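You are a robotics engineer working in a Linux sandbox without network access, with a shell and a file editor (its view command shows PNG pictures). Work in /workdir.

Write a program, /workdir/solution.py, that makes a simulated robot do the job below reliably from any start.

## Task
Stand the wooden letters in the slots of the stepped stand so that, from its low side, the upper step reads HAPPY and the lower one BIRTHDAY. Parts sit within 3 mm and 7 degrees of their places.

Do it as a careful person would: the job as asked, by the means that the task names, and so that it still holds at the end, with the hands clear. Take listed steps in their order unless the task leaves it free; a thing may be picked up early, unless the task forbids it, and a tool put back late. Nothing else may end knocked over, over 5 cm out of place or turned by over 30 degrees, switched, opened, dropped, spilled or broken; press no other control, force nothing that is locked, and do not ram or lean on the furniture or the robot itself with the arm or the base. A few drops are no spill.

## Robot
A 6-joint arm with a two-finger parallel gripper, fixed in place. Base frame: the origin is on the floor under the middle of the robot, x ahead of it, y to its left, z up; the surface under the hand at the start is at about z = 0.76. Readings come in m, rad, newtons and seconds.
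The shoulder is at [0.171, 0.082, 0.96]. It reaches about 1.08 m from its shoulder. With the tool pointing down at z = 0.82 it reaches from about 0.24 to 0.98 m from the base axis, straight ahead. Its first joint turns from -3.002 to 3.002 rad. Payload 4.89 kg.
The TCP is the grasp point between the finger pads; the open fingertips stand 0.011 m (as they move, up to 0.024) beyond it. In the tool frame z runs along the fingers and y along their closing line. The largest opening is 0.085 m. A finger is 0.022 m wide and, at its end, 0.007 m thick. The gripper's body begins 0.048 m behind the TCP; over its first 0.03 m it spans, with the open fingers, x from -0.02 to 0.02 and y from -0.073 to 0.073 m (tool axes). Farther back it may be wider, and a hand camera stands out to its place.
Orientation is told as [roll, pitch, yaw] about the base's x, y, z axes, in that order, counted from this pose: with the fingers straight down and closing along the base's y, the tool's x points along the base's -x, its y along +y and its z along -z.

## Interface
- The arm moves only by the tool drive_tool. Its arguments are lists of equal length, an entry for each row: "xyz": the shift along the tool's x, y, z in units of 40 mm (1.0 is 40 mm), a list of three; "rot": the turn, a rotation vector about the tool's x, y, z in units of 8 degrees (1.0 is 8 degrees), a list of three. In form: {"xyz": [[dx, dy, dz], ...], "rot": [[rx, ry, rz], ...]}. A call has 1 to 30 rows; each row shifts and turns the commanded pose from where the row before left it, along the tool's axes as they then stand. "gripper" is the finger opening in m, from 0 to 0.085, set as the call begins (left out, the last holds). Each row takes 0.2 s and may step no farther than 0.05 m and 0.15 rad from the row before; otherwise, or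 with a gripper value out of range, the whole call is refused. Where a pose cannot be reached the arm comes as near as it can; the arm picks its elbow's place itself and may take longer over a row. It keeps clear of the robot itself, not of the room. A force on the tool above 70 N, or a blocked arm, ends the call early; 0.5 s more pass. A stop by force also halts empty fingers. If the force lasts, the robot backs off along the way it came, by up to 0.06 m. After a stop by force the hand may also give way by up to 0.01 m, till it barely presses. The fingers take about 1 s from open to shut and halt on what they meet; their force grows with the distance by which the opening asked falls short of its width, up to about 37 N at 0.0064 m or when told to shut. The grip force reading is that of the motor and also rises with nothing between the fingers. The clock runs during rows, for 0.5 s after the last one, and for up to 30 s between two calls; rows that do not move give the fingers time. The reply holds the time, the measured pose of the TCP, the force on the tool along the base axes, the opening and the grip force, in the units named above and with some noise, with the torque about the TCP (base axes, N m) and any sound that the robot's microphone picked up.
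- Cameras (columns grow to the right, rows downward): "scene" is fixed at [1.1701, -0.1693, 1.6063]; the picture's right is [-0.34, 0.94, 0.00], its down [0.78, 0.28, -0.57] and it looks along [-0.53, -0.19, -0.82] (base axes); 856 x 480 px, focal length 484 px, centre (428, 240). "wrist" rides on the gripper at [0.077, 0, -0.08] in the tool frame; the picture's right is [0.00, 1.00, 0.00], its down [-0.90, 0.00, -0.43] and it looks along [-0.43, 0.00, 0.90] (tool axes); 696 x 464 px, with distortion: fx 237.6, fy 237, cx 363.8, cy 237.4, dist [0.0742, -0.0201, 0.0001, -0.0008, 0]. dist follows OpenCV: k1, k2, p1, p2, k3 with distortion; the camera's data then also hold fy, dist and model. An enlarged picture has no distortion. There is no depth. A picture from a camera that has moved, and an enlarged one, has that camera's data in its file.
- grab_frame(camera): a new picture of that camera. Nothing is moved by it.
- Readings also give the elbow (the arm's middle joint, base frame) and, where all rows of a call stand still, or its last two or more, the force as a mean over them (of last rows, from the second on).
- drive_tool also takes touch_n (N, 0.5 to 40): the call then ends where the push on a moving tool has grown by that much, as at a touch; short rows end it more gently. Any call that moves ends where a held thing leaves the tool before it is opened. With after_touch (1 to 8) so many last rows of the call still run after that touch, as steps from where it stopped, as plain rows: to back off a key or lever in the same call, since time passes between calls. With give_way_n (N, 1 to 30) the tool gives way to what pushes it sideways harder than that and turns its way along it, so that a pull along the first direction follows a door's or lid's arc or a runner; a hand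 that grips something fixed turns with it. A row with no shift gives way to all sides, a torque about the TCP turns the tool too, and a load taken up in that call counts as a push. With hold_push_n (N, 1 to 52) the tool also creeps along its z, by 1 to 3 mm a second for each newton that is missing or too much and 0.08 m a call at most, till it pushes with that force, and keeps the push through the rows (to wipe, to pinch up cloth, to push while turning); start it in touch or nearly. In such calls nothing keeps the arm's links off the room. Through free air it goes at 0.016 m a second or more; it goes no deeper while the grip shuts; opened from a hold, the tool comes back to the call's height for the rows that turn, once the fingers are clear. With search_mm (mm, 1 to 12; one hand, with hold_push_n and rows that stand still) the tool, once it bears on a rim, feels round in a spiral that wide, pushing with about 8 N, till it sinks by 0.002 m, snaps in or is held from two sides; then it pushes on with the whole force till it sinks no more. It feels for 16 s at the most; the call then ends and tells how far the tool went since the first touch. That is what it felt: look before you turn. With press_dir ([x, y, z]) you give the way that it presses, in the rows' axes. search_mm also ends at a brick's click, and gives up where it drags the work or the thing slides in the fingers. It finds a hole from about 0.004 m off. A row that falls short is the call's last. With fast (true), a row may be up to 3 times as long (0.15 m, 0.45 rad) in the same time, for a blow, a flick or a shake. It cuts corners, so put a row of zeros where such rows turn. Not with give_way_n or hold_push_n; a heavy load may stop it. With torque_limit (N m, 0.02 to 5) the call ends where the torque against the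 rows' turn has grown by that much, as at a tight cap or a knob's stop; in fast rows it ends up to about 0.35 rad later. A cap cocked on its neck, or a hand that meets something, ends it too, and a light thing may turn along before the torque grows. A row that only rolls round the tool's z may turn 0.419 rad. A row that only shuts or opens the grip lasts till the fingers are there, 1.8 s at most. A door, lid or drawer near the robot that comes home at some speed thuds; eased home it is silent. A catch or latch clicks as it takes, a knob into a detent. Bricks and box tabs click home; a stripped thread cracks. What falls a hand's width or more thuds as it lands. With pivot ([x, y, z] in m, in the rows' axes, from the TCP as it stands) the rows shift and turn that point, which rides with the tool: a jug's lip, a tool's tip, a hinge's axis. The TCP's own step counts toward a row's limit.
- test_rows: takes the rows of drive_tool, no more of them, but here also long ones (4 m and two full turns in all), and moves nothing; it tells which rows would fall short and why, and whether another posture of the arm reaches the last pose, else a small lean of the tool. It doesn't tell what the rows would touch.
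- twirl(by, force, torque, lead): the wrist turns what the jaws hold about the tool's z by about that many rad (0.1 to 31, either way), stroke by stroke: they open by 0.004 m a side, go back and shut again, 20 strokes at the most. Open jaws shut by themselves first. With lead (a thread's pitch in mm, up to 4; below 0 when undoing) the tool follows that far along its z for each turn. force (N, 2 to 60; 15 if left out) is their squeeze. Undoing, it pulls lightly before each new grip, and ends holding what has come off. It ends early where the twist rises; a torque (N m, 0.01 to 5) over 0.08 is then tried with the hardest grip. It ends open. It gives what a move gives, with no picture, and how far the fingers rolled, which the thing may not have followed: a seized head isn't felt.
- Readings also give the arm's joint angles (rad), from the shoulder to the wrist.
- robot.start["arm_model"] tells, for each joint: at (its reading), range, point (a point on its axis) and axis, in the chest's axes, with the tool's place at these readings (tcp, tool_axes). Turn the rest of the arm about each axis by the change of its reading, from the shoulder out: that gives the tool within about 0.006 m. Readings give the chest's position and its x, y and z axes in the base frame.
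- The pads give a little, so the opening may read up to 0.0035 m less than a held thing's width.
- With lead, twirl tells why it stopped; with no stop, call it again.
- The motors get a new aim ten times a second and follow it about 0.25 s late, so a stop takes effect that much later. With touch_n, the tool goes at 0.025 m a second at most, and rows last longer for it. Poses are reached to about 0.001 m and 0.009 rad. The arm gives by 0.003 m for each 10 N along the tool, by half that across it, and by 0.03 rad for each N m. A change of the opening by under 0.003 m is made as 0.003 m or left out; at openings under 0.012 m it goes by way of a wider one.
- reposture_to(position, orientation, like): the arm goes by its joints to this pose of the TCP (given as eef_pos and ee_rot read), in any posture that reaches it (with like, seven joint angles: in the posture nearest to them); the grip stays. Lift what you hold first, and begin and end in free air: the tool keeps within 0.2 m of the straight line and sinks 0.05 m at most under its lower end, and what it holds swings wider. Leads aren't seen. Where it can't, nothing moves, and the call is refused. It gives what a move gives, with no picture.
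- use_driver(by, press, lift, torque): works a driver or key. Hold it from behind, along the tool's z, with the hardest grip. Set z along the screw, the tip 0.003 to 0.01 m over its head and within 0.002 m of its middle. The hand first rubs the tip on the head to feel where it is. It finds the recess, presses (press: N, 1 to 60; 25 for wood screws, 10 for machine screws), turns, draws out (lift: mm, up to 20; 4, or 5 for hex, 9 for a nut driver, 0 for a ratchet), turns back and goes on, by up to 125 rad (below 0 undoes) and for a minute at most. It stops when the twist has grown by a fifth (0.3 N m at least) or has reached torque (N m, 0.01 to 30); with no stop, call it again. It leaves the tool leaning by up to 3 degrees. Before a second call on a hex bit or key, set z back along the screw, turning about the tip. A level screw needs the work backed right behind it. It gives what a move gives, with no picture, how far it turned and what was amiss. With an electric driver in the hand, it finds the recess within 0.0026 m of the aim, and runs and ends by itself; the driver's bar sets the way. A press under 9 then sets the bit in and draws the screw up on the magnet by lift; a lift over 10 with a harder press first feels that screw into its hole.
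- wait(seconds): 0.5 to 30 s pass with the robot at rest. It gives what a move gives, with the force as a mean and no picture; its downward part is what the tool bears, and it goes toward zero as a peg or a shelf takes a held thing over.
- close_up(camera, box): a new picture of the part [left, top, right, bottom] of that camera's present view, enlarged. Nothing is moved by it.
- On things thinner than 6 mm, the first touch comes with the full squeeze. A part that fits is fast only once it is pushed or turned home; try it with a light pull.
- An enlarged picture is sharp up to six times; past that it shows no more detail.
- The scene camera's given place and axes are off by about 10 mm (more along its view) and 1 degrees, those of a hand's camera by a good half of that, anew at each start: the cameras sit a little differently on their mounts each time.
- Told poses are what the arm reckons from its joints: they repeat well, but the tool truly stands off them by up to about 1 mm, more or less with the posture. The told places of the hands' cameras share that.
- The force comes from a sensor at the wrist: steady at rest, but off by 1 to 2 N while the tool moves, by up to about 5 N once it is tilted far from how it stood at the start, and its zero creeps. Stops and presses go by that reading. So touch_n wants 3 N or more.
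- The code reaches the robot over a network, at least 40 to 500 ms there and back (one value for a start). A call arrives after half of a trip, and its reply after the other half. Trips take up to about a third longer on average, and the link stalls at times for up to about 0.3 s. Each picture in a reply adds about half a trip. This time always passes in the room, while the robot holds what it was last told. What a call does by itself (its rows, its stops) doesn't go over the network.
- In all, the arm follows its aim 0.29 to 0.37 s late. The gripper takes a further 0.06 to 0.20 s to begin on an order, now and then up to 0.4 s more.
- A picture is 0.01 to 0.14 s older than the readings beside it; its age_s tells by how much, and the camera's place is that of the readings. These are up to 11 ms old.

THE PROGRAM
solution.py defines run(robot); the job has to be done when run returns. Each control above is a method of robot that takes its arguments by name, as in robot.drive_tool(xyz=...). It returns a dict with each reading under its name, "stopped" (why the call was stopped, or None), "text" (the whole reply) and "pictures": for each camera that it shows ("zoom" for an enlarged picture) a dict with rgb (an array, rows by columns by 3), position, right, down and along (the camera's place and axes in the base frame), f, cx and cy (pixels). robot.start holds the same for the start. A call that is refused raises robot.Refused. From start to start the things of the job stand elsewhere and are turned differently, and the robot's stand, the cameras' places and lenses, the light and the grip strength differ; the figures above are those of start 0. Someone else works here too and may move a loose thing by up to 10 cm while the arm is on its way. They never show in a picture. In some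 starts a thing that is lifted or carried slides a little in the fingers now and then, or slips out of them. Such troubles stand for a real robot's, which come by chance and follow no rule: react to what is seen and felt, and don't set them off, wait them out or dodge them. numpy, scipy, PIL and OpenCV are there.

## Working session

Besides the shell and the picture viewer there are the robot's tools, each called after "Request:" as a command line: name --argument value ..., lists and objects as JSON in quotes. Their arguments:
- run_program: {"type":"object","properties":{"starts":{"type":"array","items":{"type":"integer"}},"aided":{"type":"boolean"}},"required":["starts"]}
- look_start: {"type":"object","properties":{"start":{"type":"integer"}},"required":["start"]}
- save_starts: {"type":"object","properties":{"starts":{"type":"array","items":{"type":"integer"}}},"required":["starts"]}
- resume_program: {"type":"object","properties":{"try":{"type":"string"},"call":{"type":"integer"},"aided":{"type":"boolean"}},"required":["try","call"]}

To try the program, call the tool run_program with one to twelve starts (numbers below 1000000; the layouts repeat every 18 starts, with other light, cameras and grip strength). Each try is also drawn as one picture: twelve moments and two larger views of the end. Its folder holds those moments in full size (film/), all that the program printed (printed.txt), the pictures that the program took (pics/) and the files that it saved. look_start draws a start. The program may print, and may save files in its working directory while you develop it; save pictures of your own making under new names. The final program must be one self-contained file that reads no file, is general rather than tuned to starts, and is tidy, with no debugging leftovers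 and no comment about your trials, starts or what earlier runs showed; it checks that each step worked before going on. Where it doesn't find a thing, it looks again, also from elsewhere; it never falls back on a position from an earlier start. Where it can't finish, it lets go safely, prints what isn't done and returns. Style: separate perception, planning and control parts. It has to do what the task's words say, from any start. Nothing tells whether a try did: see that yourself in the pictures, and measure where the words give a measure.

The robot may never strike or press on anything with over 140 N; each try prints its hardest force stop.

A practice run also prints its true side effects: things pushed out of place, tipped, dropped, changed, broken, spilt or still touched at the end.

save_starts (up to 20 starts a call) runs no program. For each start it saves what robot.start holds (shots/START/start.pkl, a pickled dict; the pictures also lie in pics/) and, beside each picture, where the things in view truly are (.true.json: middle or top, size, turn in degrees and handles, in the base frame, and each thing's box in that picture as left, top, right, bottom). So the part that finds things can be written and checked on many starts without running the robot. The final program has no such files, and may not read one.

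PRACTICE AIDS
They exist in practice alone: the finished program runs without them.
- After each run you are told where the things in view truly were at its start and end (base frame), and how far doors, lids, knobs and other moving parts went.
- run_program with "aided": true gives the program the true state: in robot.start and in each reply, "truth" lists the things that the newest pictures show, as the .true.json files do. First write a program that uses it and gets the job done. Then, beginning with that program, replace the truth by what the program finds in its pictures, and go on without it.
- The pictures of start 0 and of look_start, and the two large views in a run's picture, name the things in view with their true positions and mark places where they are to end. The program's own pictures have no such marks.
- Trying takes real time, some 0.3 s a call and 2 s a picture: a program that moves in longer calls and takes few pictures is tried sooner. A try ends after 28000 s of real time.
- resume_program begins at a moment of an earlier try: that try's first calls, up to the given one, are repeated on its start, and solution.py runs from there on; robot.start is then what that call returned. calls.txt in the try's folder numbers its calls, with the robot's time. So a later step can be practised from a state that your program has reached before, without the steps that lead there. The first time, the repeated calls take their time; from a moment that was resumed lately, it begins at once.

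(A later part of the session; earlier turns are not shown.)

View /workdir/view/scenes0.png

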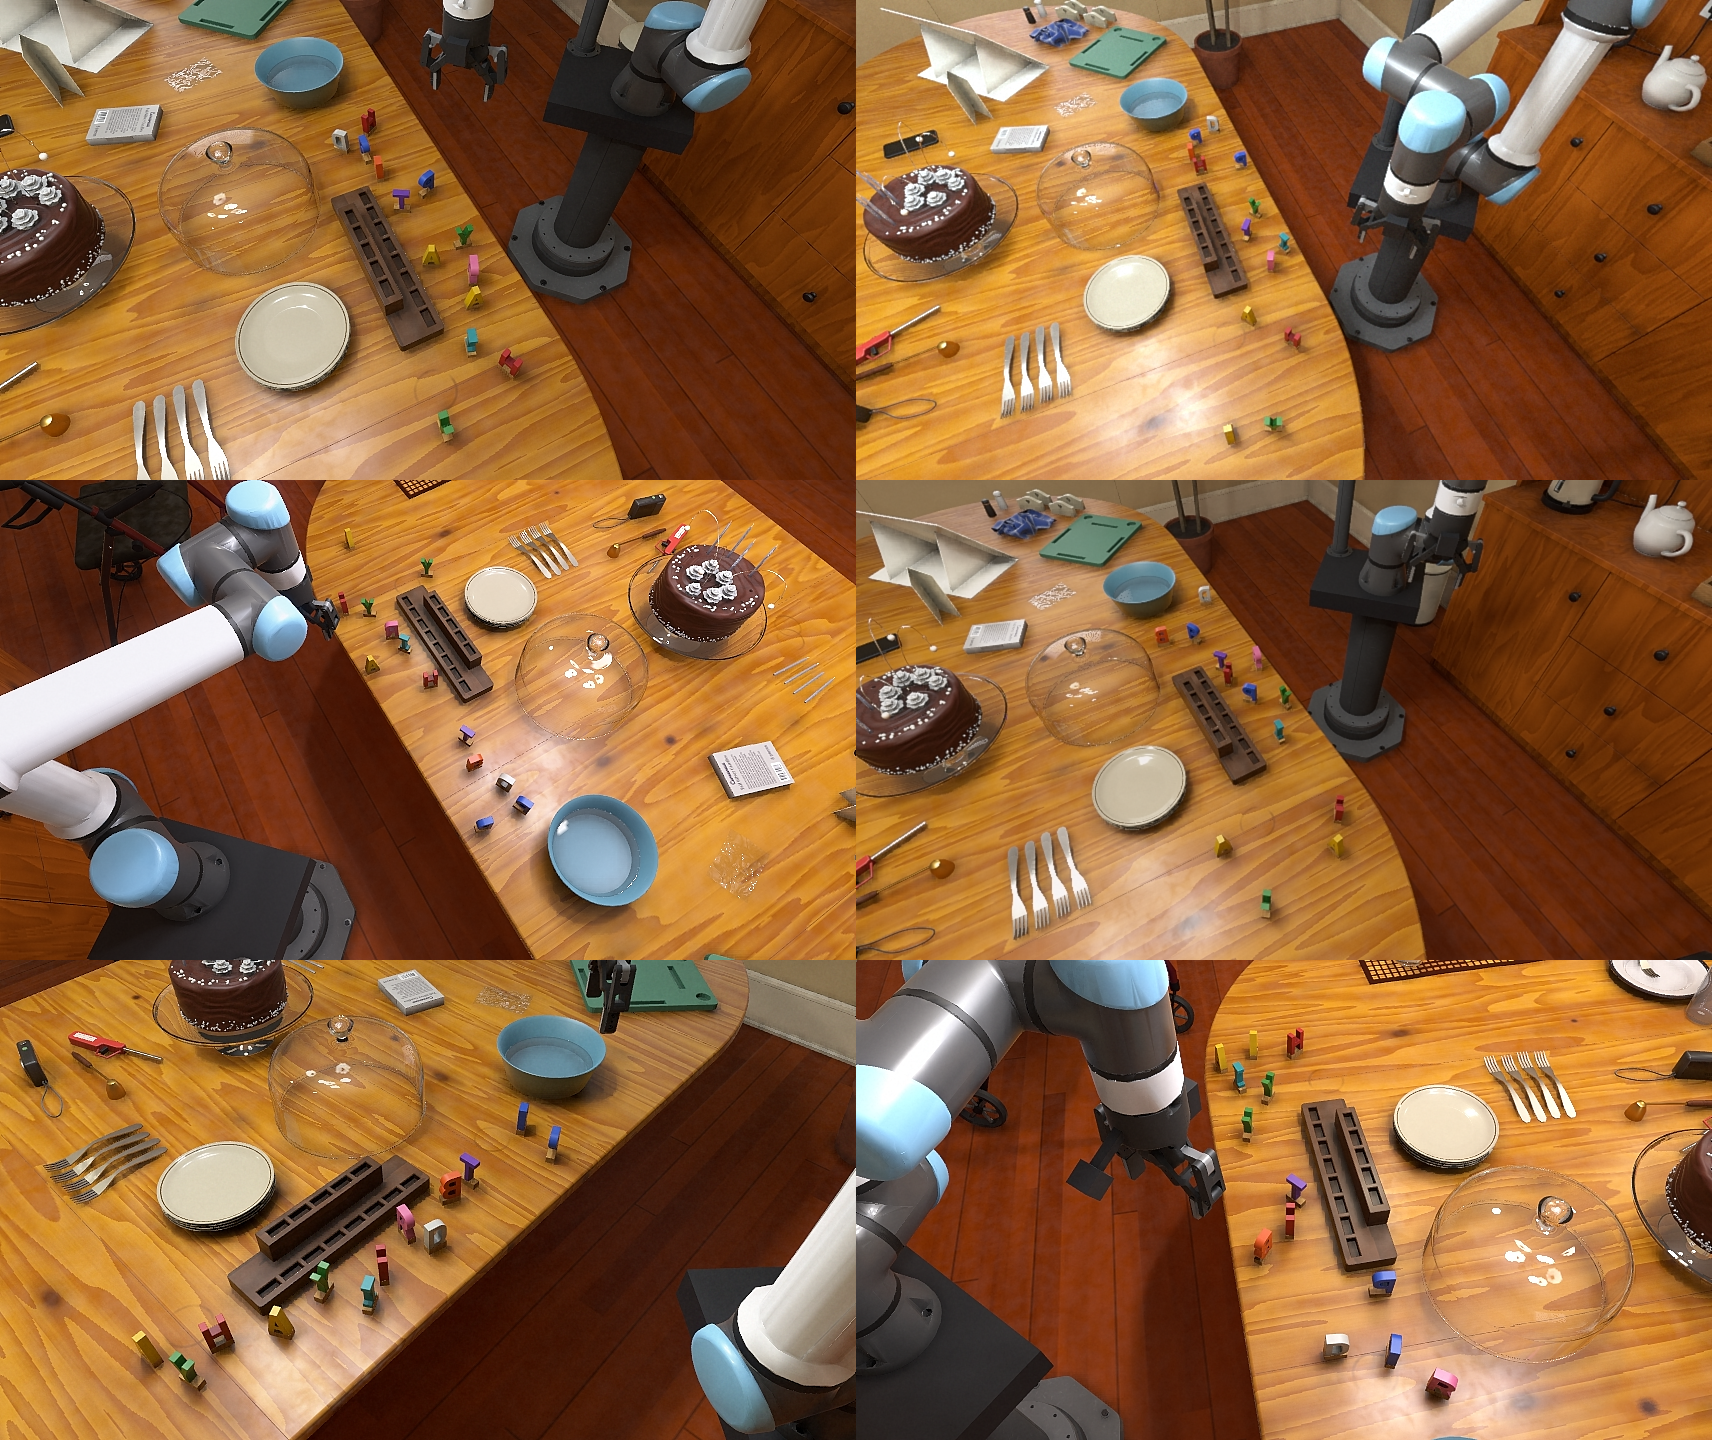

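View /workdir/view/scenes1.png

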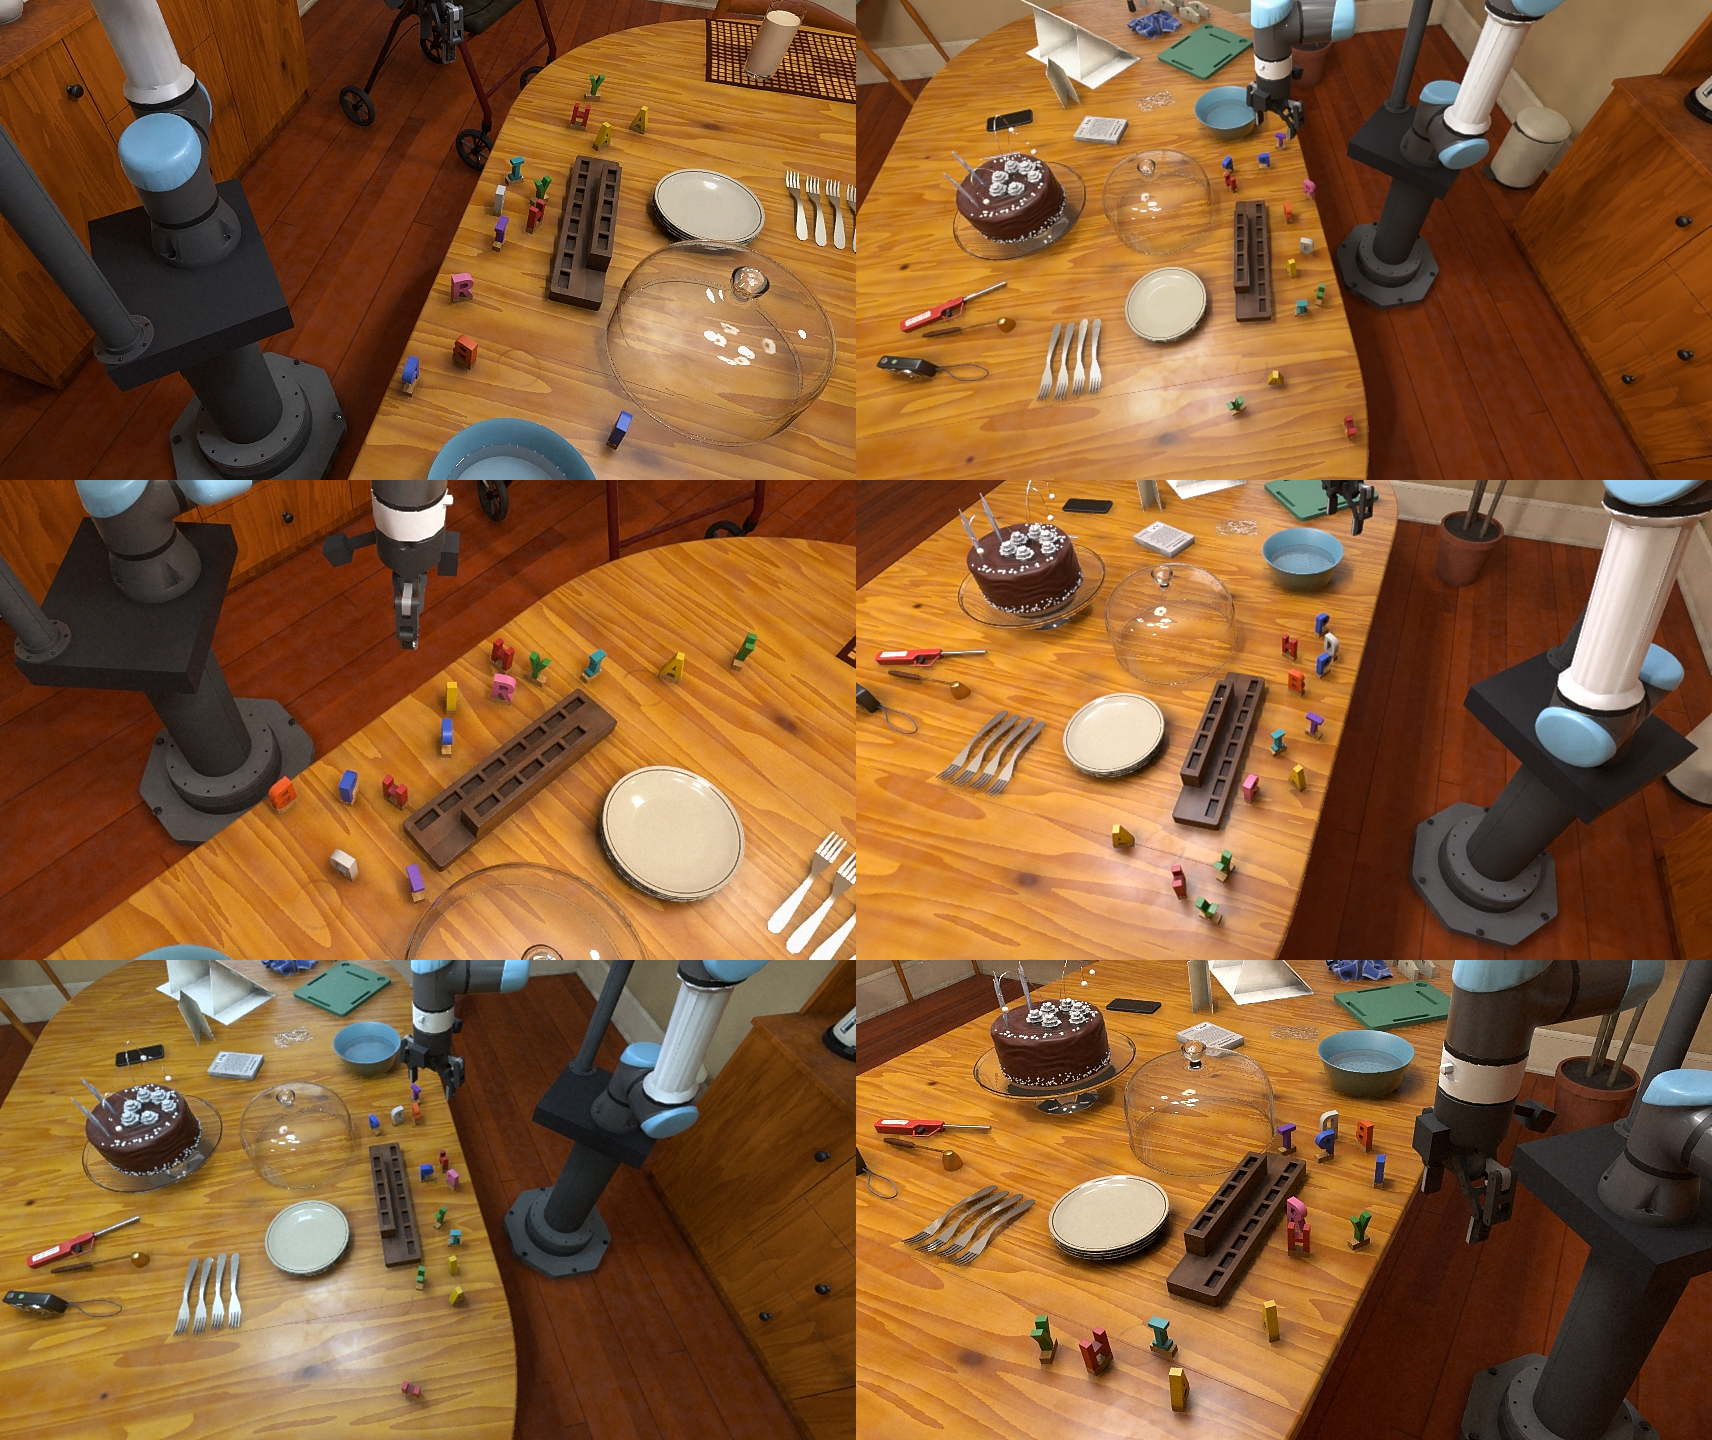

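View /workdir/view/scenes2.png

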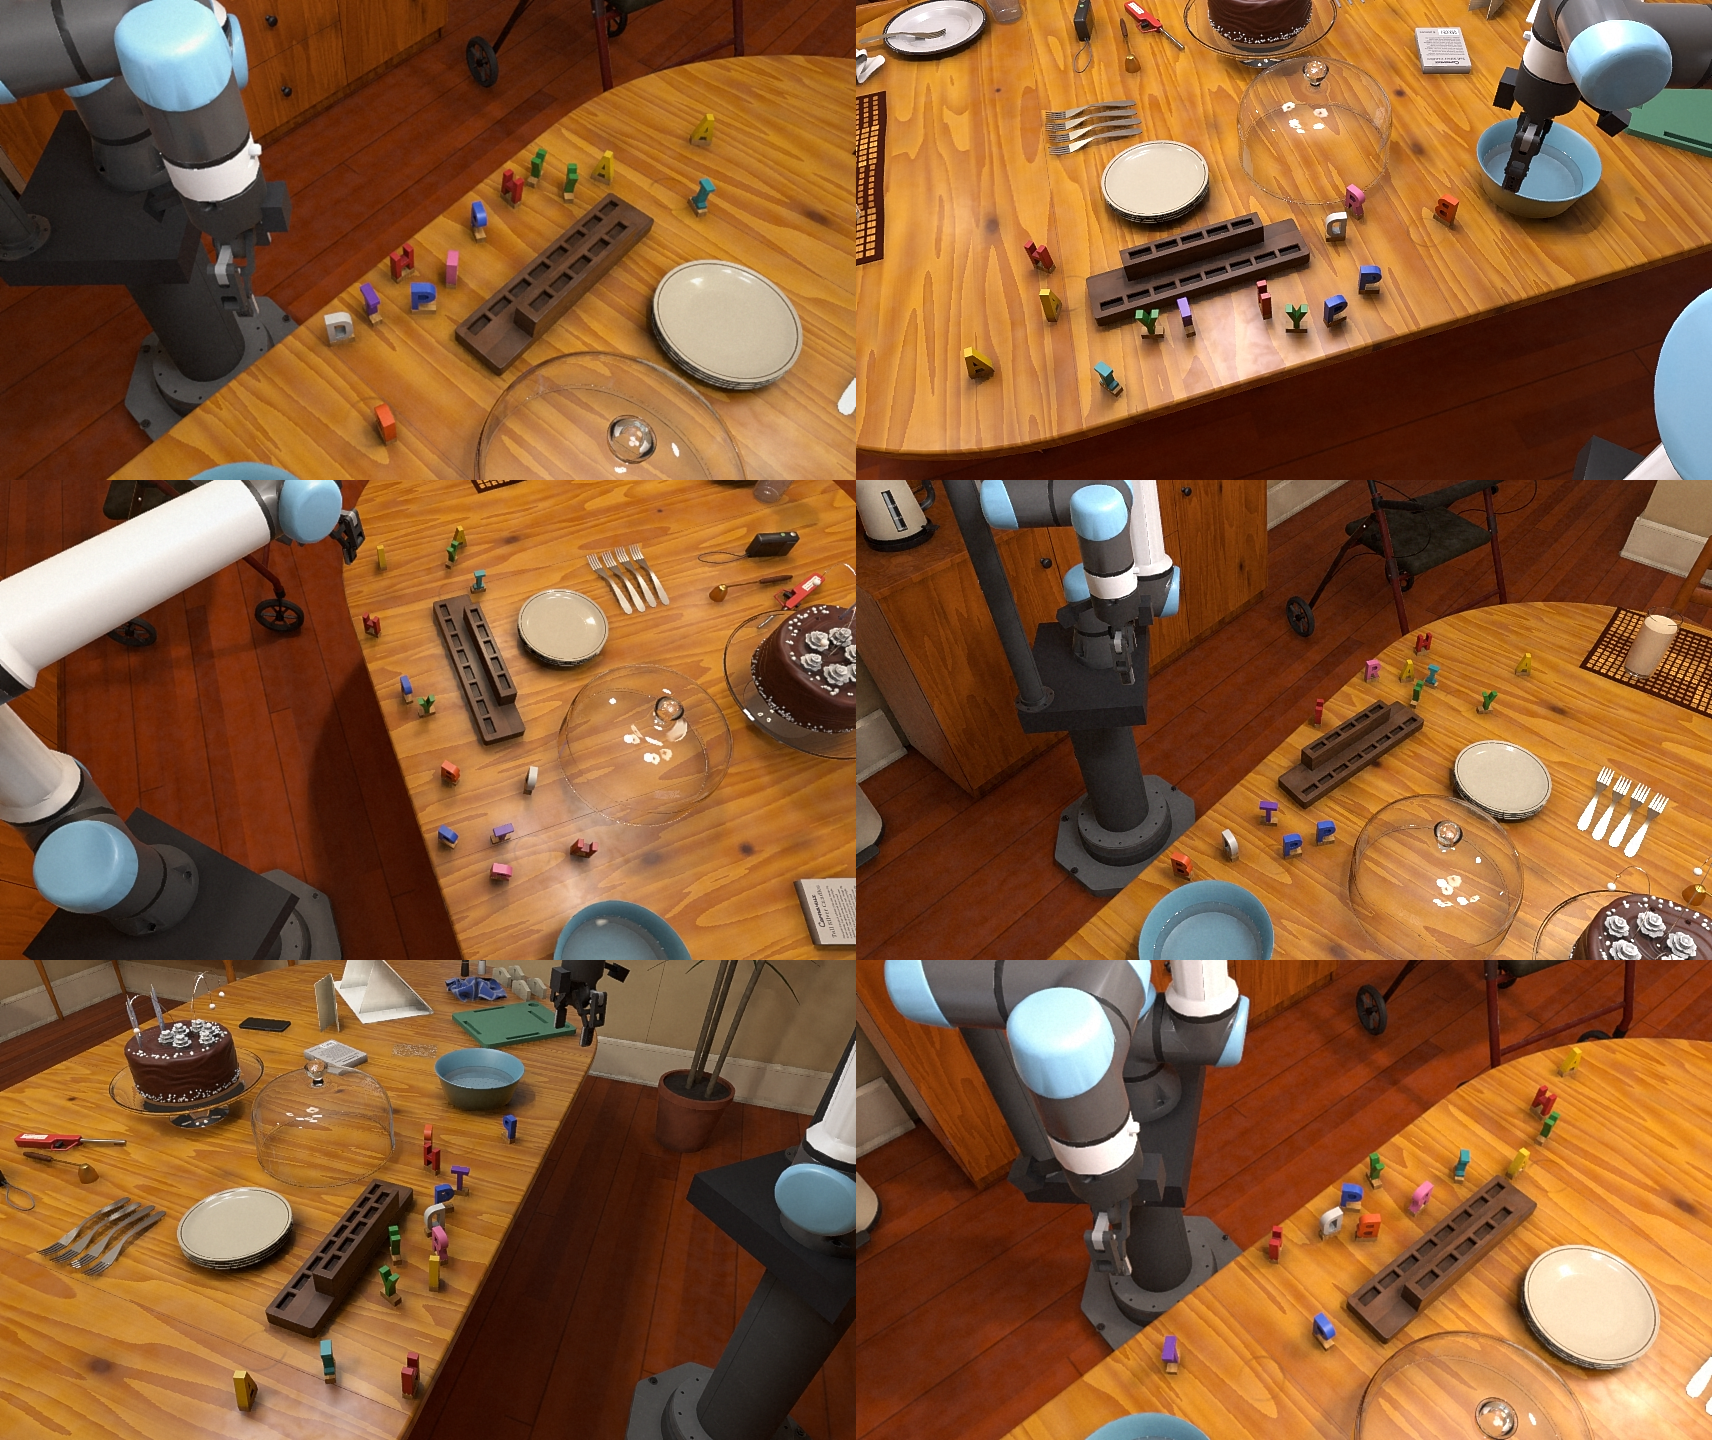

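```bash
cd /workdir; cat > dev/base.py <<'E'
import numpy as np, pickle, time, cv2
from scipy.spatial.transform import Rotation as Rot
R0=np.diag([-1.,1.,-1.])
def pose_of(r): return np.array(r['eef_pos'],float), Rot.from_euler('xyz',r['ee_rot']).as_matrix()@R0
def down(yaw,pitch=0.): return Rot.from_euler('z',yaw).as_matrix()@Rot.from_euler('y',pitch).as_matrix()@R0
class Arm:
    def __init__(s,robot):
        s.r=robot; s.last=robot.start; s.p,s.R=pose_of(robot.start)
    def go(s,p,R,step=0.045,**kw):
        p=np.array(p,float)
        rv=Rot.from_matrix(s.R.T@R).as_rotvec()
        n=int(max(1,np.ceil(np.linalg.norm(p-s.p)/step),np.ceil(np.linalg.norm(rv)/0.14)))
        xyz=[];rot=[];Rc=s.R
        for i in range(n):
            xyz.append((Rc.T@(p-s.p)/n/0.04).tolist()); rot.append((rv/n/np.radians(8)).tolist())
            Rc=Rc@Rot.from_rotvec(rv/n).as_matrix()
        for k in range(0,n,30):
            s.last=s.r.drive_tool(xyz=xyz[k:k+30],rot=rot[k:k+30],**kw)
        s.p,s.R=p,R
        mp,mR=pose_of(s.last)
        print('go',np.round(p,4),'err mm',np.round((mp-p)*1000,2),'rot',np.round(Rot.from_matrix(mR@R.T).as_rotvec(),4),s.last['stopped'],s.last['clock'],s.last['joint angles'],list(s.last.get('pictures',{})))
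        if s.last['stopped']: s.p,s.R=mp,mR
        return s.last
E
cat dev/base.py > solution.py; cat >> solution.py <<'E'
def run(robot):
    a=Arm(robot); out=[]
    T=robot.start['truth']
    print(T[0] if isinstance(T,list) else T)
    things=T if isinstance(T,list) else T['things']
    st=[t for t in things if 'stand' in t['name']][0]
    c=np.array(st['centre'])
    r=a.go([c[0],c[1],1.0],down(np.radians(-45)))
    print(r['text']); print(r.keys())
    r=robot.grab_frame(camera='wrist'); print(r['text']); out.append(r)
    r=robot.close_up(camera='wrist',box=[232,100,464,255]); print(r['text']); out.append(r)
    print({k:(v.shape if k=='rgb' else v) for k,v in r['pictures']['zoom'].items()})
    r=robot.close_up(camera='wrist',box=[200,150,500,250]); print(r['text']); out.append(r)
    print({k:(v.shape if k=='rgb' else v) for k,v in r['pictures']['zoom'].items()})
    r=robot.close_up(camera='wrist',box=[0,0,696,464]); print(r['text']); out.append(r)
    print({k:(v.shape if k=='rgb' else v) for k,v in r['pictures']['zoom'].items()})
    r=robot.close_up(camera='wrist',box=[50,50,150,250]); print(r['text']); out.append(r)
    print({k:(v.shape if k=='rgb' else v) for k,v in r['pictures']['zoom'].items()})
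    r=robot.close_up(camera='scene',box=[380,200,523,280]); print(r['text']); out.append(r)
    print({k:(v.shape if k=='rgb' else v) for k,v in r['pictures']['zoom'].items()})
    print(robot.test_rows(xyz=[[-10,0,3]],rot=[[0,0,0]]))
    print(robot.test_rows(xyz=[[-1,0,0]],rot=[[0,0,0]]))
    print(dir(robot))
    pickle.dump(out,open('probe.pkl','wb'))
E
```

```text
(no output)
```

Request:
run_program --starts '[0]' --aided true

```text
start 0: the program ran to its end; ended at 4 s after 9 calls; force stops 0; side effects: none; picture: runs/002_start0/film.png
truly, at the start (base frame, m): stepped letter stand middle [0.717, -0.424, 0.796], turned -134.0 degrees; red wooden letter middle [0.379, -0.603, 0.791], turned 168.0 degrees; yellow wooden letter middle [0.74, -0.227, 0.791], turned -51.0 degrees; blue wooden letter middle [0.464, -0.575, 0.791], turned 44.0 degrees; blue wooden letter middle [0.513, -0.407, 0.791], turned -26.0 degrees; green wooden letter middle [0.977, -0.204, 0.791], turned 40.0 degrees; orange wooden letter middle [0.504, -0.524, 0.791], turned -147.0 degrees; teal wooden letter middle [0.826, -0.208, 0.791], turned -152.0 degrees; pink wooden letter middle [0.686, -0.247, 0.791], turned 23.0 degrees; purple wooden letter middle [0.575, -0.44, 0.791], turned -74.0 degrees; red wooden letter middle [0.841, -0.134, 0.791], turned -114.0 degrees; white wooden letter middle [0.459, -0.639, 0.791], turned -93.0 degrees; yellow wooden letter middle [0.683, -0.334, 0.791], turned -70.0 degrees; green wooden letter middle [0.618, -0.289, 0.791], turned 128.0 degrees
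truly, at the end (base frame, m): stepped letter stand middle [0.717, -0.424, 0.796], turned -134.0 degrees; red wooden letter middle [0.379, -0.603, 0.791], turned 168.0 degrees; yellow wooden letter middle [0.74, -0.227, 0.791], turned -51.0 degrees; blue wooden letter middle [0.464, -0.575, 0.791], turned 44.0 degrees; blue wooden letter middle [0.513, -0.407, 0.791], turned -26.0 degrees; green wooden letter middle [0.977, -0.204, 0.791], turned 40.0 degrees; orange wooden letter middle [0.504, -0.524, 0.791], turned -147.0 degrees; teal wooden letter middle [0.826, -0.208, 0.791], turned -152.0 degrees; pink wooden letter middle [0.686, -0.247, 0.791], turned 23.0 degrees; purple wooden letter middle [0.575, -0.44, 0.791], turned -74.0 degrees; red wooden letter middle [0.841, -0.134, 0.791], turned -114.0 degrees; white wooden letter middle [0.459, -0.639, 0.791], turned -93.0 degrees; yellow wooden letter middle [0.683, -0.334, 0.791], turned -70.0 degrees; green wooden letter middle [0.618, -0.289, 0.791], turned 128.0 degrees; side plate middle [0.919, -0.509, 0.789], turned -70.0 degrees; side plate middle [0.92, -0.509, 0.782], turned -43.0 degrees
0.035, 0.015, 0.062], 'yaw': -51.0, 'tilt': 0, 'foot_top_z': [0.76, 0.821]}, {'name': 'blue wooden letter', 'centre': [0.464, -0.575, 0.791], 'size': [0.035, 0.015, 0.062], 'yaw': 44.0, 'tilt': 0, 'foot_top_z': [0.76, 0.821]}, {'name': 'blue wooden letter', 'centre': [0.513, -0.407, 0.791], 'size': [0.035, 0.015, 0.062], 'yaw': -26.0, 'tilt': 0, 'foot_top_z': [0.76, 0.821]}, {'name': 'green wooden letter', 'centre': [0.977, -0.204, 0.791], 'size': [0.035, 0.015, 0.062], 'yaw': 40.0, 'tilt': 0, 'foot_top_z': [0.76, 0.821]}, {'name': 'orange wooden letter', 'centre': [0.504, -0.524, 0.791], 'size': [0.035, 0.015, 0.062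], 'yaw': -147.0, 'tilt': 0, 'foot_top_z': [0.76, 0.821]}, {'name': 'teal wooden letter', 'centre': [0.826, -0.208, 0.791], 'size': [0.035, 0.015, 0.062], 'yaw': -152.0, 'tilt': 0, 'foot_top_z': [0.76, 0.821]}, {'name': 'pink wooden letter', 'centre': [0.686, -0.247, 0.791], 'size': [0.035, 0.015, 0.062], 'yaw': 23.0, 'tilt': 0, 'foot_top_z': [0.76, 0.821]}, {'name': 'purple wooden letter', 'centre': [0.575, -0.44, 0.791], 'size': [0.035, 0.015, 0.062], 'yaw': -74.0, 'tilt': 0, 'foot_top_z': [0.76, 0.821]}, {'name': 'red wooden letter', 'centre': [0.841, -0.134, 0.791], 'size': [0.035, 0.015, 0.062], 'yaw': -114.0, 'tilt': 0, 'foot_top_z': [0.76, 0.821]}, {'name': 'white wooden letter', 'centre': [0.459, -0.639, 0.791], 'size': [0.035, 0.015, 0.062], 'yaw': -93.0, 'tilt': 0, 'foot_top_z': [0.76, 0.821]}, {'name': 'yellow wooden letter', 'centre': [0.683, -0.334, 0.791], 'size': [0.035, 0.015, 0.062], 'yaw': -70.0, 'tilt': 0, 'foot_top_z': [0.76, 0.821]}, {'name': 'green wooden letter', 'centre': [0.618, -0.289, 0.791], 'size': [0.035, 0.015, 0.062], 'yaw': 128.0, 'tilt': 0, 'foot_top_z': [0.76, 0.821]}, {'name': 'side plate', 'centre': [0.919, -0.509, 0.789], 'size': [0.2, 0.197, 0.02], 'yaw': -70.0, 'tilt': 0, 'foot_top_z': [0.779, 0.799]}, {'name': 'side plate', 'centre': [0.92, -0.509, 0.782], 'size': [0.2, 0.197, 0.02], 'yaw': -43.0, 'tilt': 0, 'foot_top_z': [0.772, 0.792]}], 'pictures': {}}
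['Refused', '__class__', '__delattr__', '__dict__', '__dir__', '__doc__', '__eq__', '__firstlineno__', '__format__', '__ge__', '__getattr__', '__getattribute__', '__getstate__', '__gt__', '__hash__', '__init__', '__init_subclass__', '__le__', '__lt__', '__module__', '__ne__', '__new__', '__reduce__', '__reduce_ex__', '__repr__', '__setattr__', '__sizeof__', '__static_attributes__', '__str__', '__subclasshook__', '__weakref__', '_answer', '_n', 'start']
```

```bash
cd /workdir; ls -R runs/002_start0; cut -c1-900 runs/002_start0/printed.txt; cat runs/002_start0/calls.txt | cut -c1-200
```

```text
runs/002_start0:
calls.txt
film
film.png
pics
printed.txt
probe.pkl
solution.py

runs/002_start0/film:
00_0s.png
01_0s.png
02_0s.png
03_0s.png
04_0s.png
05_0s.png
06_4s.png
07_4s.png
08_4s.png
09_4s.png
10_4s.png
11_4s.png

runs/002_start0/pics:
000_scene.json
000_scene.png
000_wrist.json
000_wrist.png
002_wrist.json
002_wrist.png
003_zoom.json
003_zoom.png
004_zoom.json
004_zoom.png
005_zoom.json
005_zoom.png
006_zoom.json
006_zoom.png
007_zoom.json
007_zoom.png
{'name': 'stepped letter stand', 'centre': [0.717, -0.424, 0.796], 'size': [0.372, 0.088, 0.072], 'yaw': -134.0, 'tilt': 0, 'foot_top_z': [0.76, 0.832]}
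go [ 0.717 -0.424  1.   ] err mm [-0.1  0.8  0. ] rot [ 0.0007  0.0064 -0.0036] None 2.0 [-0.744, 0.723, 0.0, 0.941, 1.658, 1.574, 0.045] []
clock: 2.0
eef_pos: [0.7169, -0.4232, 1.0]
ee_rot: [-0.004, 0.005, -0.789]
force: [0.0, 0.4, 0.3]
ft_torque: [-0.07, 0.01, 0.01]
grip_width: 0.0851
finger_force: 0.0
joint angles: [-0.744, 0.723, 0.0, 0.941, 1.658, 1.574, 0.045]
elbow: [0.272, -0.1849, 1.2789]
joints allow a turn about the tool's z of: [2.967, -2.967]
chest position: [-0.0001, -0.0002, 0.9603]
chest axes: [[1.0, 0.0, 0.0], [0.0, 1.0, 0.0], [0.0, 0.0, 1.0]]
dict_keys(['stopped', 'text', 'clock', 'eef_pos', 'ee_rot', 'force', 'ft_torque', 'grip_width', 'finger_force', 'joint angles', 'elbow', "joints allow a turn about the tool's z of", 'chest position', 'chest axes', 'truth', 'pictures'])
taken
3.02 times; it has an f, cx and cy of its own
{'position': array([ 0.6629, -0.3682,  1.0796]), 'right': array([ 0.709 ,  0.7053, -0.0012]), 'down': array([ 0.6381, -0.6407,  0.4269]), 'along': array([ 0.3003, -0.3034, -0.9043]), 'f': 717.0, 'cx': 393.1, 'cy': 406.6, 'age_s': 0.067, 'rgb': (460, 696, 3)}
2.38 times; it has an f, cx and cy of its own
{'position': array([ 0.6627, -0.3682,  1.0796]), 'right': array([ 0.7089,  0.7054, -0.001 ]), 'down': array([ 0.638 , -0.6406,  0.4272]), 'along': array([ 0.3007, -0.3034, -0.9042]), 'f': 565.5, 'cx': 378.1, 'cy': 318.0, 'age_s': 0.077, 'rgb': (460, 696, 3)}
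1.03 times; it has an f, cx and cy of its own
{'position': array([ 0.6627, -0.3683,  1.0796]), 'right': array([ 0.7088,  0.7055, -0.0009]), 'down': array([ 0.6381, -0.6405,  0.4273]), 'along': array([ 0.3009, -0.3035, -0.9041]), 'f': 244.7, 'cx': 362.5, 'cy': 235.8, 'age_s': 0.074, 'rgb': (460, 696, 3)}
2.43 times; it has an f, cx and cy of its own
{'position': array([ 0.6627, -0.3683,  1.0797]), 'right': array([ 0.7087,  0.7056, -0.001 ]), 'down': array([ 0.6381, -0.6404,  0.4273]), 'along': array([ 0.3009, -0.3035, -0.9041]), 'f': 578.4, 'cx': 856.9, 'cy': 430.3, 'age_s': 0.094, 'rgb': (460, 696, 3)}
5.99 times; it has an f, cx and cy of its own
{'position': array([ 1.1701, -0.1693,  1.6063]), 'right': array([-0.338 ,  0.9412,  0.    ]), 'down': array([ 0.7762,  0.2787, -0.5656]), 'along': array([-0.5323, -0.1912, -0.8247]), 'f': 2895.7, 'cx': 287.3, 'cy': 240.0, 'age_s': 0.085, 'rgb': (480, 856, 3)}
{'stopped': None, 'text': 'would fall short: row 1 (row 1: joint 3 at its end (1 is at the shoulder); short by 0.303 m and 0.0 rad; no clear posture reaches the last pose from here)', 'would fall short': 'row 1 (row 1: joint 3 at its end (1 is at the shoulder); short by 0.303 m and 0.0 rad; no clear posture reaches the last pose from here)', 'truth': [{'name': 'stepped letter stand', 'centre': [0.717, -0.424, 0.796], 'size': [0.372, 0.088, 0.072], 'yaw': -134.0, 'tilt': 0, 'foot_top_z': [0.76, 0.832]}, {'name': 'red wooden letter', 'centre': [0.379, -0.603, 0.791], 'size': [0.035, 0.015, 0.062], 'yaw': 168.0, 'tilt': 0, 'foot_top_z': [0.76, 0.821]}, {'name': 'yellow wooden letter', 'centre': [0.74, -0.227, 0.791], 'size': [0.035, 0.015, 0.062], 'yaw': -51.0, 'tilt': 0, 'foot_top_z': [0.76, 0.821]}, {'name': 'blue wooden letter', 'centre': [0.464, -0.575, 0.791], 'size': [0.035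, 0.015, 0.
{'stopped': None, 'text': 'every row is in reach', 'every row is in reach': '', 'truth': [{'name': 'stepped letter stand', 'centre': [0.717, -0.424, 0.796], 'size': [0.372, 0.088, 0.072], 'yaw': -134.0, 'tilt': 0, 'foot_top_z': [0.76, 0.832]}, {'name': 'red wooden letter', 'centre': [0.379, -0.603, 0.791], 'size': [0.035, 0.015, 0.062], 'yaw': 168.0, 'tilt': 0, 'foot_top_z': [0.76, 0.821]}, {'name': 'yellow wooden letter', 'centre': [0.74, -0.227, 0.791], 'size': [0.035, 0.015, 0.062], 'yaw': -51.0, 'tilt': 0, 'foot_top_z': [0.76, 0.821]}, {'name': 'blue wooden letter', 'centre': [0.464, -0.575, 0.791], 'size': [0.035, 0.015, 0.062], 'yaw': 44.0, 'tilt': 0, 'foot_top_z': [0.76, 0.821]}, {'name': 'blue wooden letter', 'centre': [0.513, -0.407, 0.791], 'size': [0.035, 0.015, 0.062], 'yaw': -26.0, 'tilt': 0, 'foot_top_z': [0.76, 0.821]}, {'name': 'green wooden letter', 'centre': [0.977, -0.
['Refused', '__class__', '__delattr__', '__dict__', '__dir__', '__doc__', '__eq__', '__firstlineno__', '__format__', '__ge__', '__getattr__', '__getattribute__', '__getstate__', '__gt__', '__hash__', '__init__', '__init_subclass__', '__le__', '__lt__', '__module__', '__ne__', '__new__', '__reduce__', '__reduce_ex__', '__repr__', '__setattr__', '__sizeof__', '__static_attributes__', '__str__', '__subclasshook__', '__weakref__', '_answer', '_n', 'start']
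1 2.0 s drive_tool
2 2.2 s grab_frame
3 2.4 s close_up
4 2.6 s close_up
5 2.8 s close_up
6 3.0 s close_up
7 3.3 s close_up
8 3.5 s test_rows
9 3.6 s test_rows
```

View /workdir/runs/002_start0/film.png

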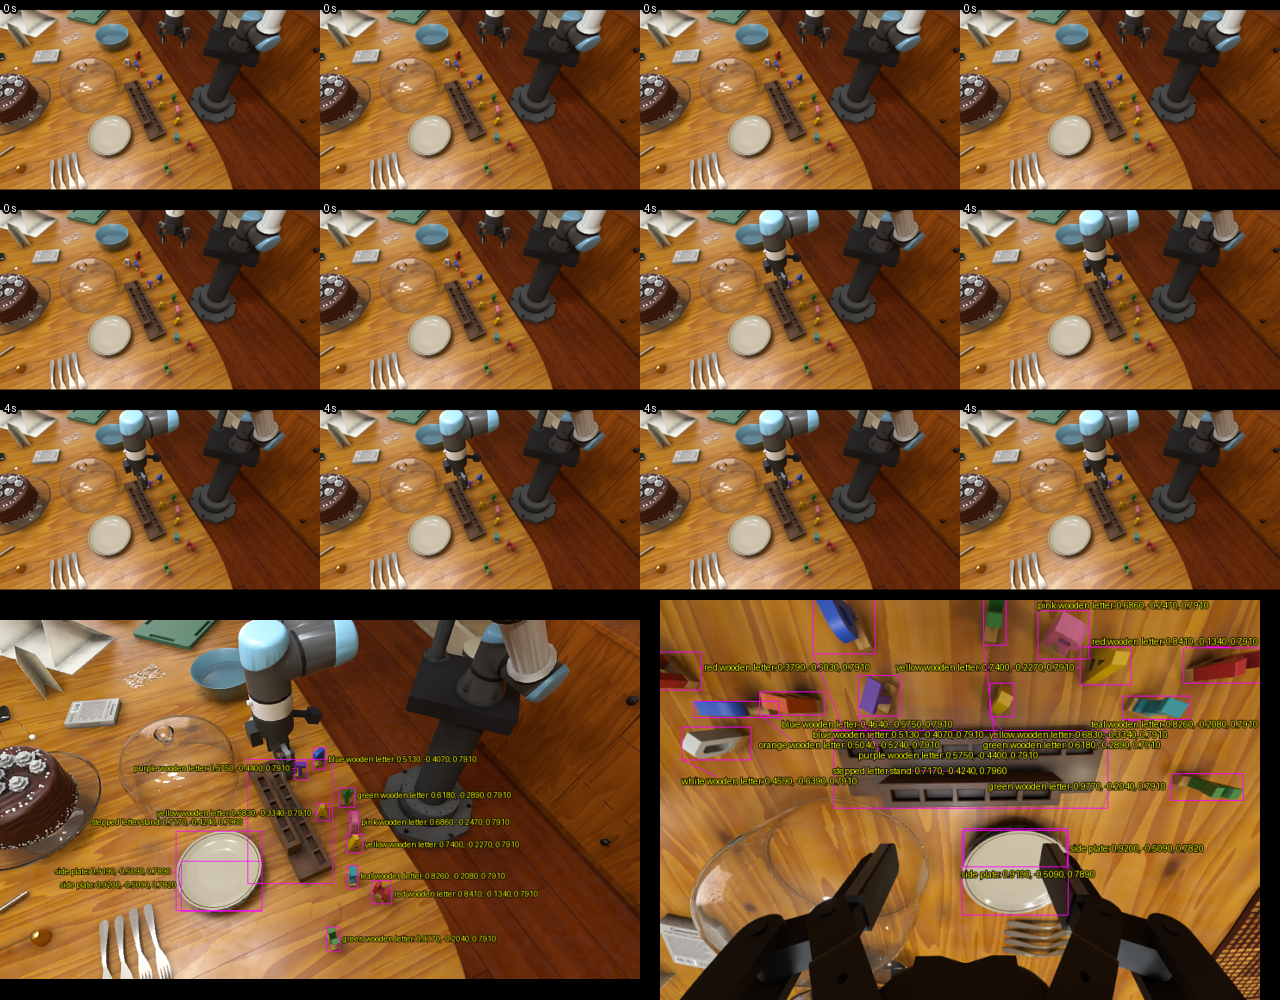

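```bash
cd /workdir; python3 -c "
import cv2,numpy as np
d='runs/002_start0/pics/'
f=lambda n: cv2.resize(cv2.imread(d+n),(696,460))
cv2.imwrite('view/a.png',np.vstack([np.hstack([f('002_wrist.png'),f('003_zoom.png')]),np.hstack([f('005_zoom.png'),f('007_zoom.png')])]))"
```

```text
(no output)
```

View /workdir/view/a.png

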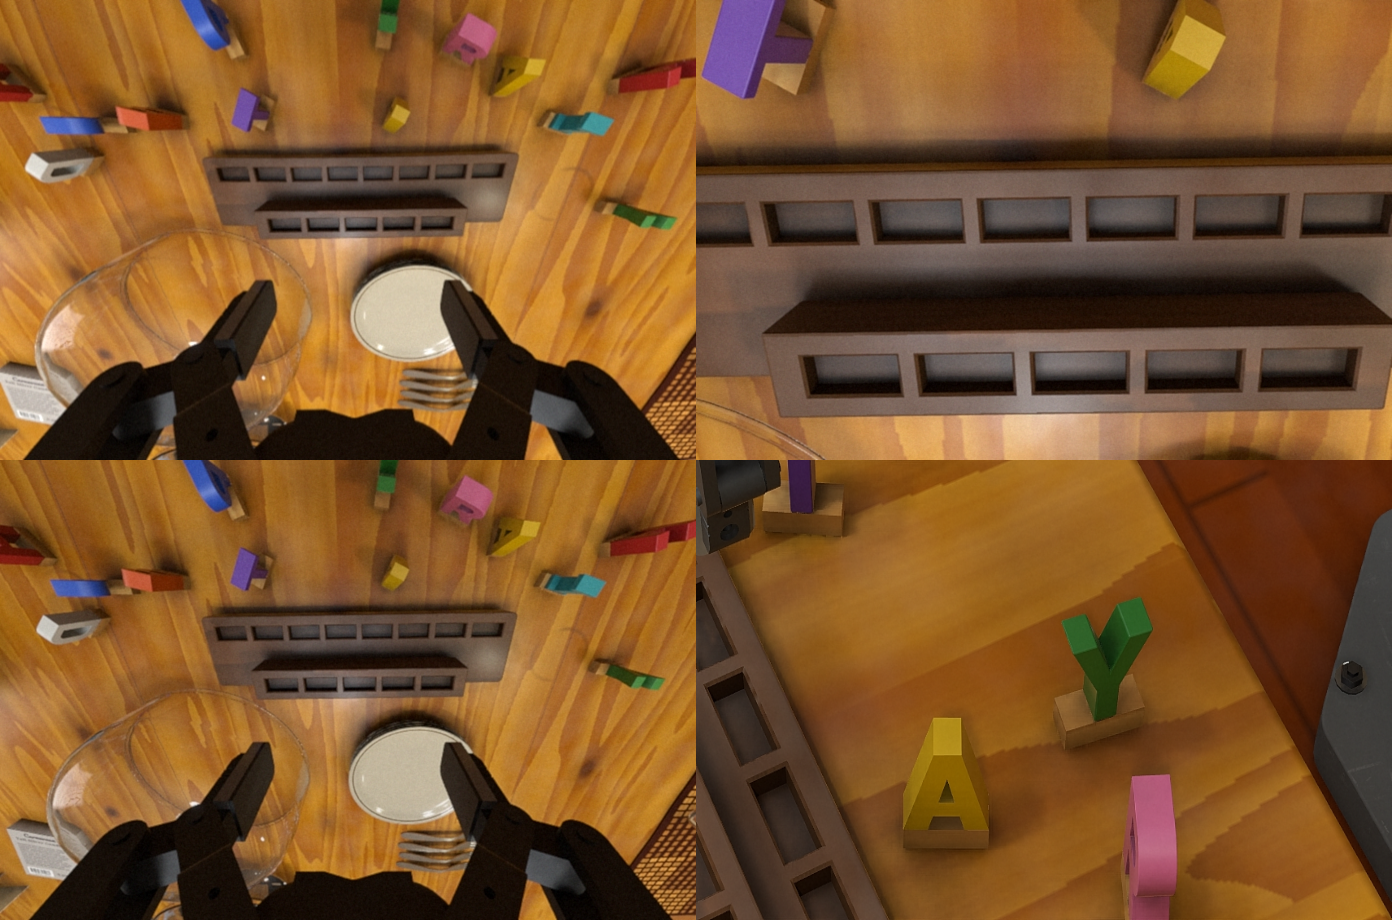

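```bash
cd /workdir; cat >> dev/base.py <<'E'
CAM=np.array([0.077,0,-0.08])
def px_of(pic,P):
    d=np.atleast_2d(P)-pic['position']; x=d@pic['right']; y=d@pic['down']; z=d@pic['along']
    x=x/z;y=y/z
    if 'dist' in pic:
        k1,k2=pic['dist'][:2]; r2=x*x+y*y; g=1+k1*r2+k2*r2*r2; x=x*g;y=y*g
    return np.c_[pic['cx']+pic['f']*x,pic['cy']+pic['f']*y]
WR=dict(right=np.array([0,1.,0]),down=np.array([-0.9026,0,-0.4305]),along=np.array([-0.4305,0,0.9026]))
def wrist_cam(p,R): return dict(position=p+R@CAM,right=R@WR['right'],down=R@WR['down'],along=R@WR['along'],f=237.6,cx=363.8,cy=237.4)
def zoom_on(robot,a,P,zoom,out,tag):
    u=px_of(wrist_cam(*pose_of(a.last)),np.array(P))[0]
    w,h=348/zoom,232/zoom
    u=np.clip(u,[w,h],[696-w,464-h])
    r=robot.close_up(camera='wrist',box=[int(u[0]-w),int(u[1]-h),int(u[0]+w),int(u[1]+h)])
    out.append(dict(tag=tag,pic=r['pictures']['zoom'],pose=pose_of(a.last),truth=r.get('truth'),text=r['text']))
E
cat dev/base.py > solution.py; cat >> solution.py <<'E'
def run(robot):
    a=Arm(robot); out=[]
    things=robot.start['truth']
    st=[t for t in things if 'stand' in t['name']][0]
    c=np.array(st['centre'])
    for yaw,pitch,z,zoom in [(-45,0,1.0,2.1),(-45,-20,1.0,2),(-45,20,0.98,2.1),(0,0,1.0,2),(45,0,1.0,1.8),(45,20,0.96,2),(90,0,1.02,2),(120,0,1.02,2),(-90,0,1.0,2),(-135,0,1.0,1.8),(-135,20,0.96,2),(-170,0,1.02,2)]:
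        R=down(np.radians(yaw),-np.radians(pitch))
        d=R@WR['along']*0.98-0.2*(R@WR['down'])
        camz=z+0.08
        cam=c-d*(camz-c[2])/-d[2]
        a.go(cam-R@CAM,R); a.last=robot.wait(seconds=0.5)
        zoom_on(robot,a,c,zoom,out,'stand')
    a.go([c[0],c[1],1.02],down(np.radians(-45)))
    ax=np.array([np.cos(np.radians(st['yaw'])),np.sin(np.radians(st['yaw'])),0])
    for k in (-0.14,-0.07,0,0.07,0.14):
        R=down(np.radians(-45)); t=c+k*ax
        a.go([t[0],t[1],0.92]+np.array([0.02,-0.02,0]),R); a.last=robot.wait(seconds=0.5)
        zoom_on(robot,a,t,3,out,'stand')
    dome=np.array([0.70,-0.74])
    for t in things:
        if 'wooden' not in t['name']: continue
        P=np.array(t['centre'])
        for off in (90,-90,20):
            yaw=np.radians(t['yaw']+off); base=np.arctan2(P[1],P[0])
            yaw=(yaw-base+np.pi)%(2*np.pi)-np.pi
            if abs(yaw)>2.6: continue
            yaw+=base
            dd=0.12 if off!=20 else 0.05
            p=P-dd*np.array([np.cos(yaw),np.sin(yaw),0]); p[2]=0.9
            cam=p+down(yaw)@CAM
            if np.hypot(p[0]-0.06,p[1])>0.88 or np.hypot(p[0],p[1])<0.45: continue
            if np.linalg.norm(p[:2]-dome)<0.26 or np.linalg.norm(cam[:2]-dome)<0.22: continue
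            a.go([a.p[0],a.p[1],1.02],a.R)
            a.go([(a.p[0]+p[0])/2,(a.p[1]+p[1])/2,1.02],down(base))
            a.go([p[0],p[1],1.02],down(yaw))
            a.go(p,down(yaw)); a.last=robot.wait(seconds=0.5)
            zoom_on(robot,a,P,5,out,(t['name'].split()[0],t['centre'],t['yaw'],off))
    pickle.dump(out,open('data.pkl','wb'))
E
```

```text
(no output)
```

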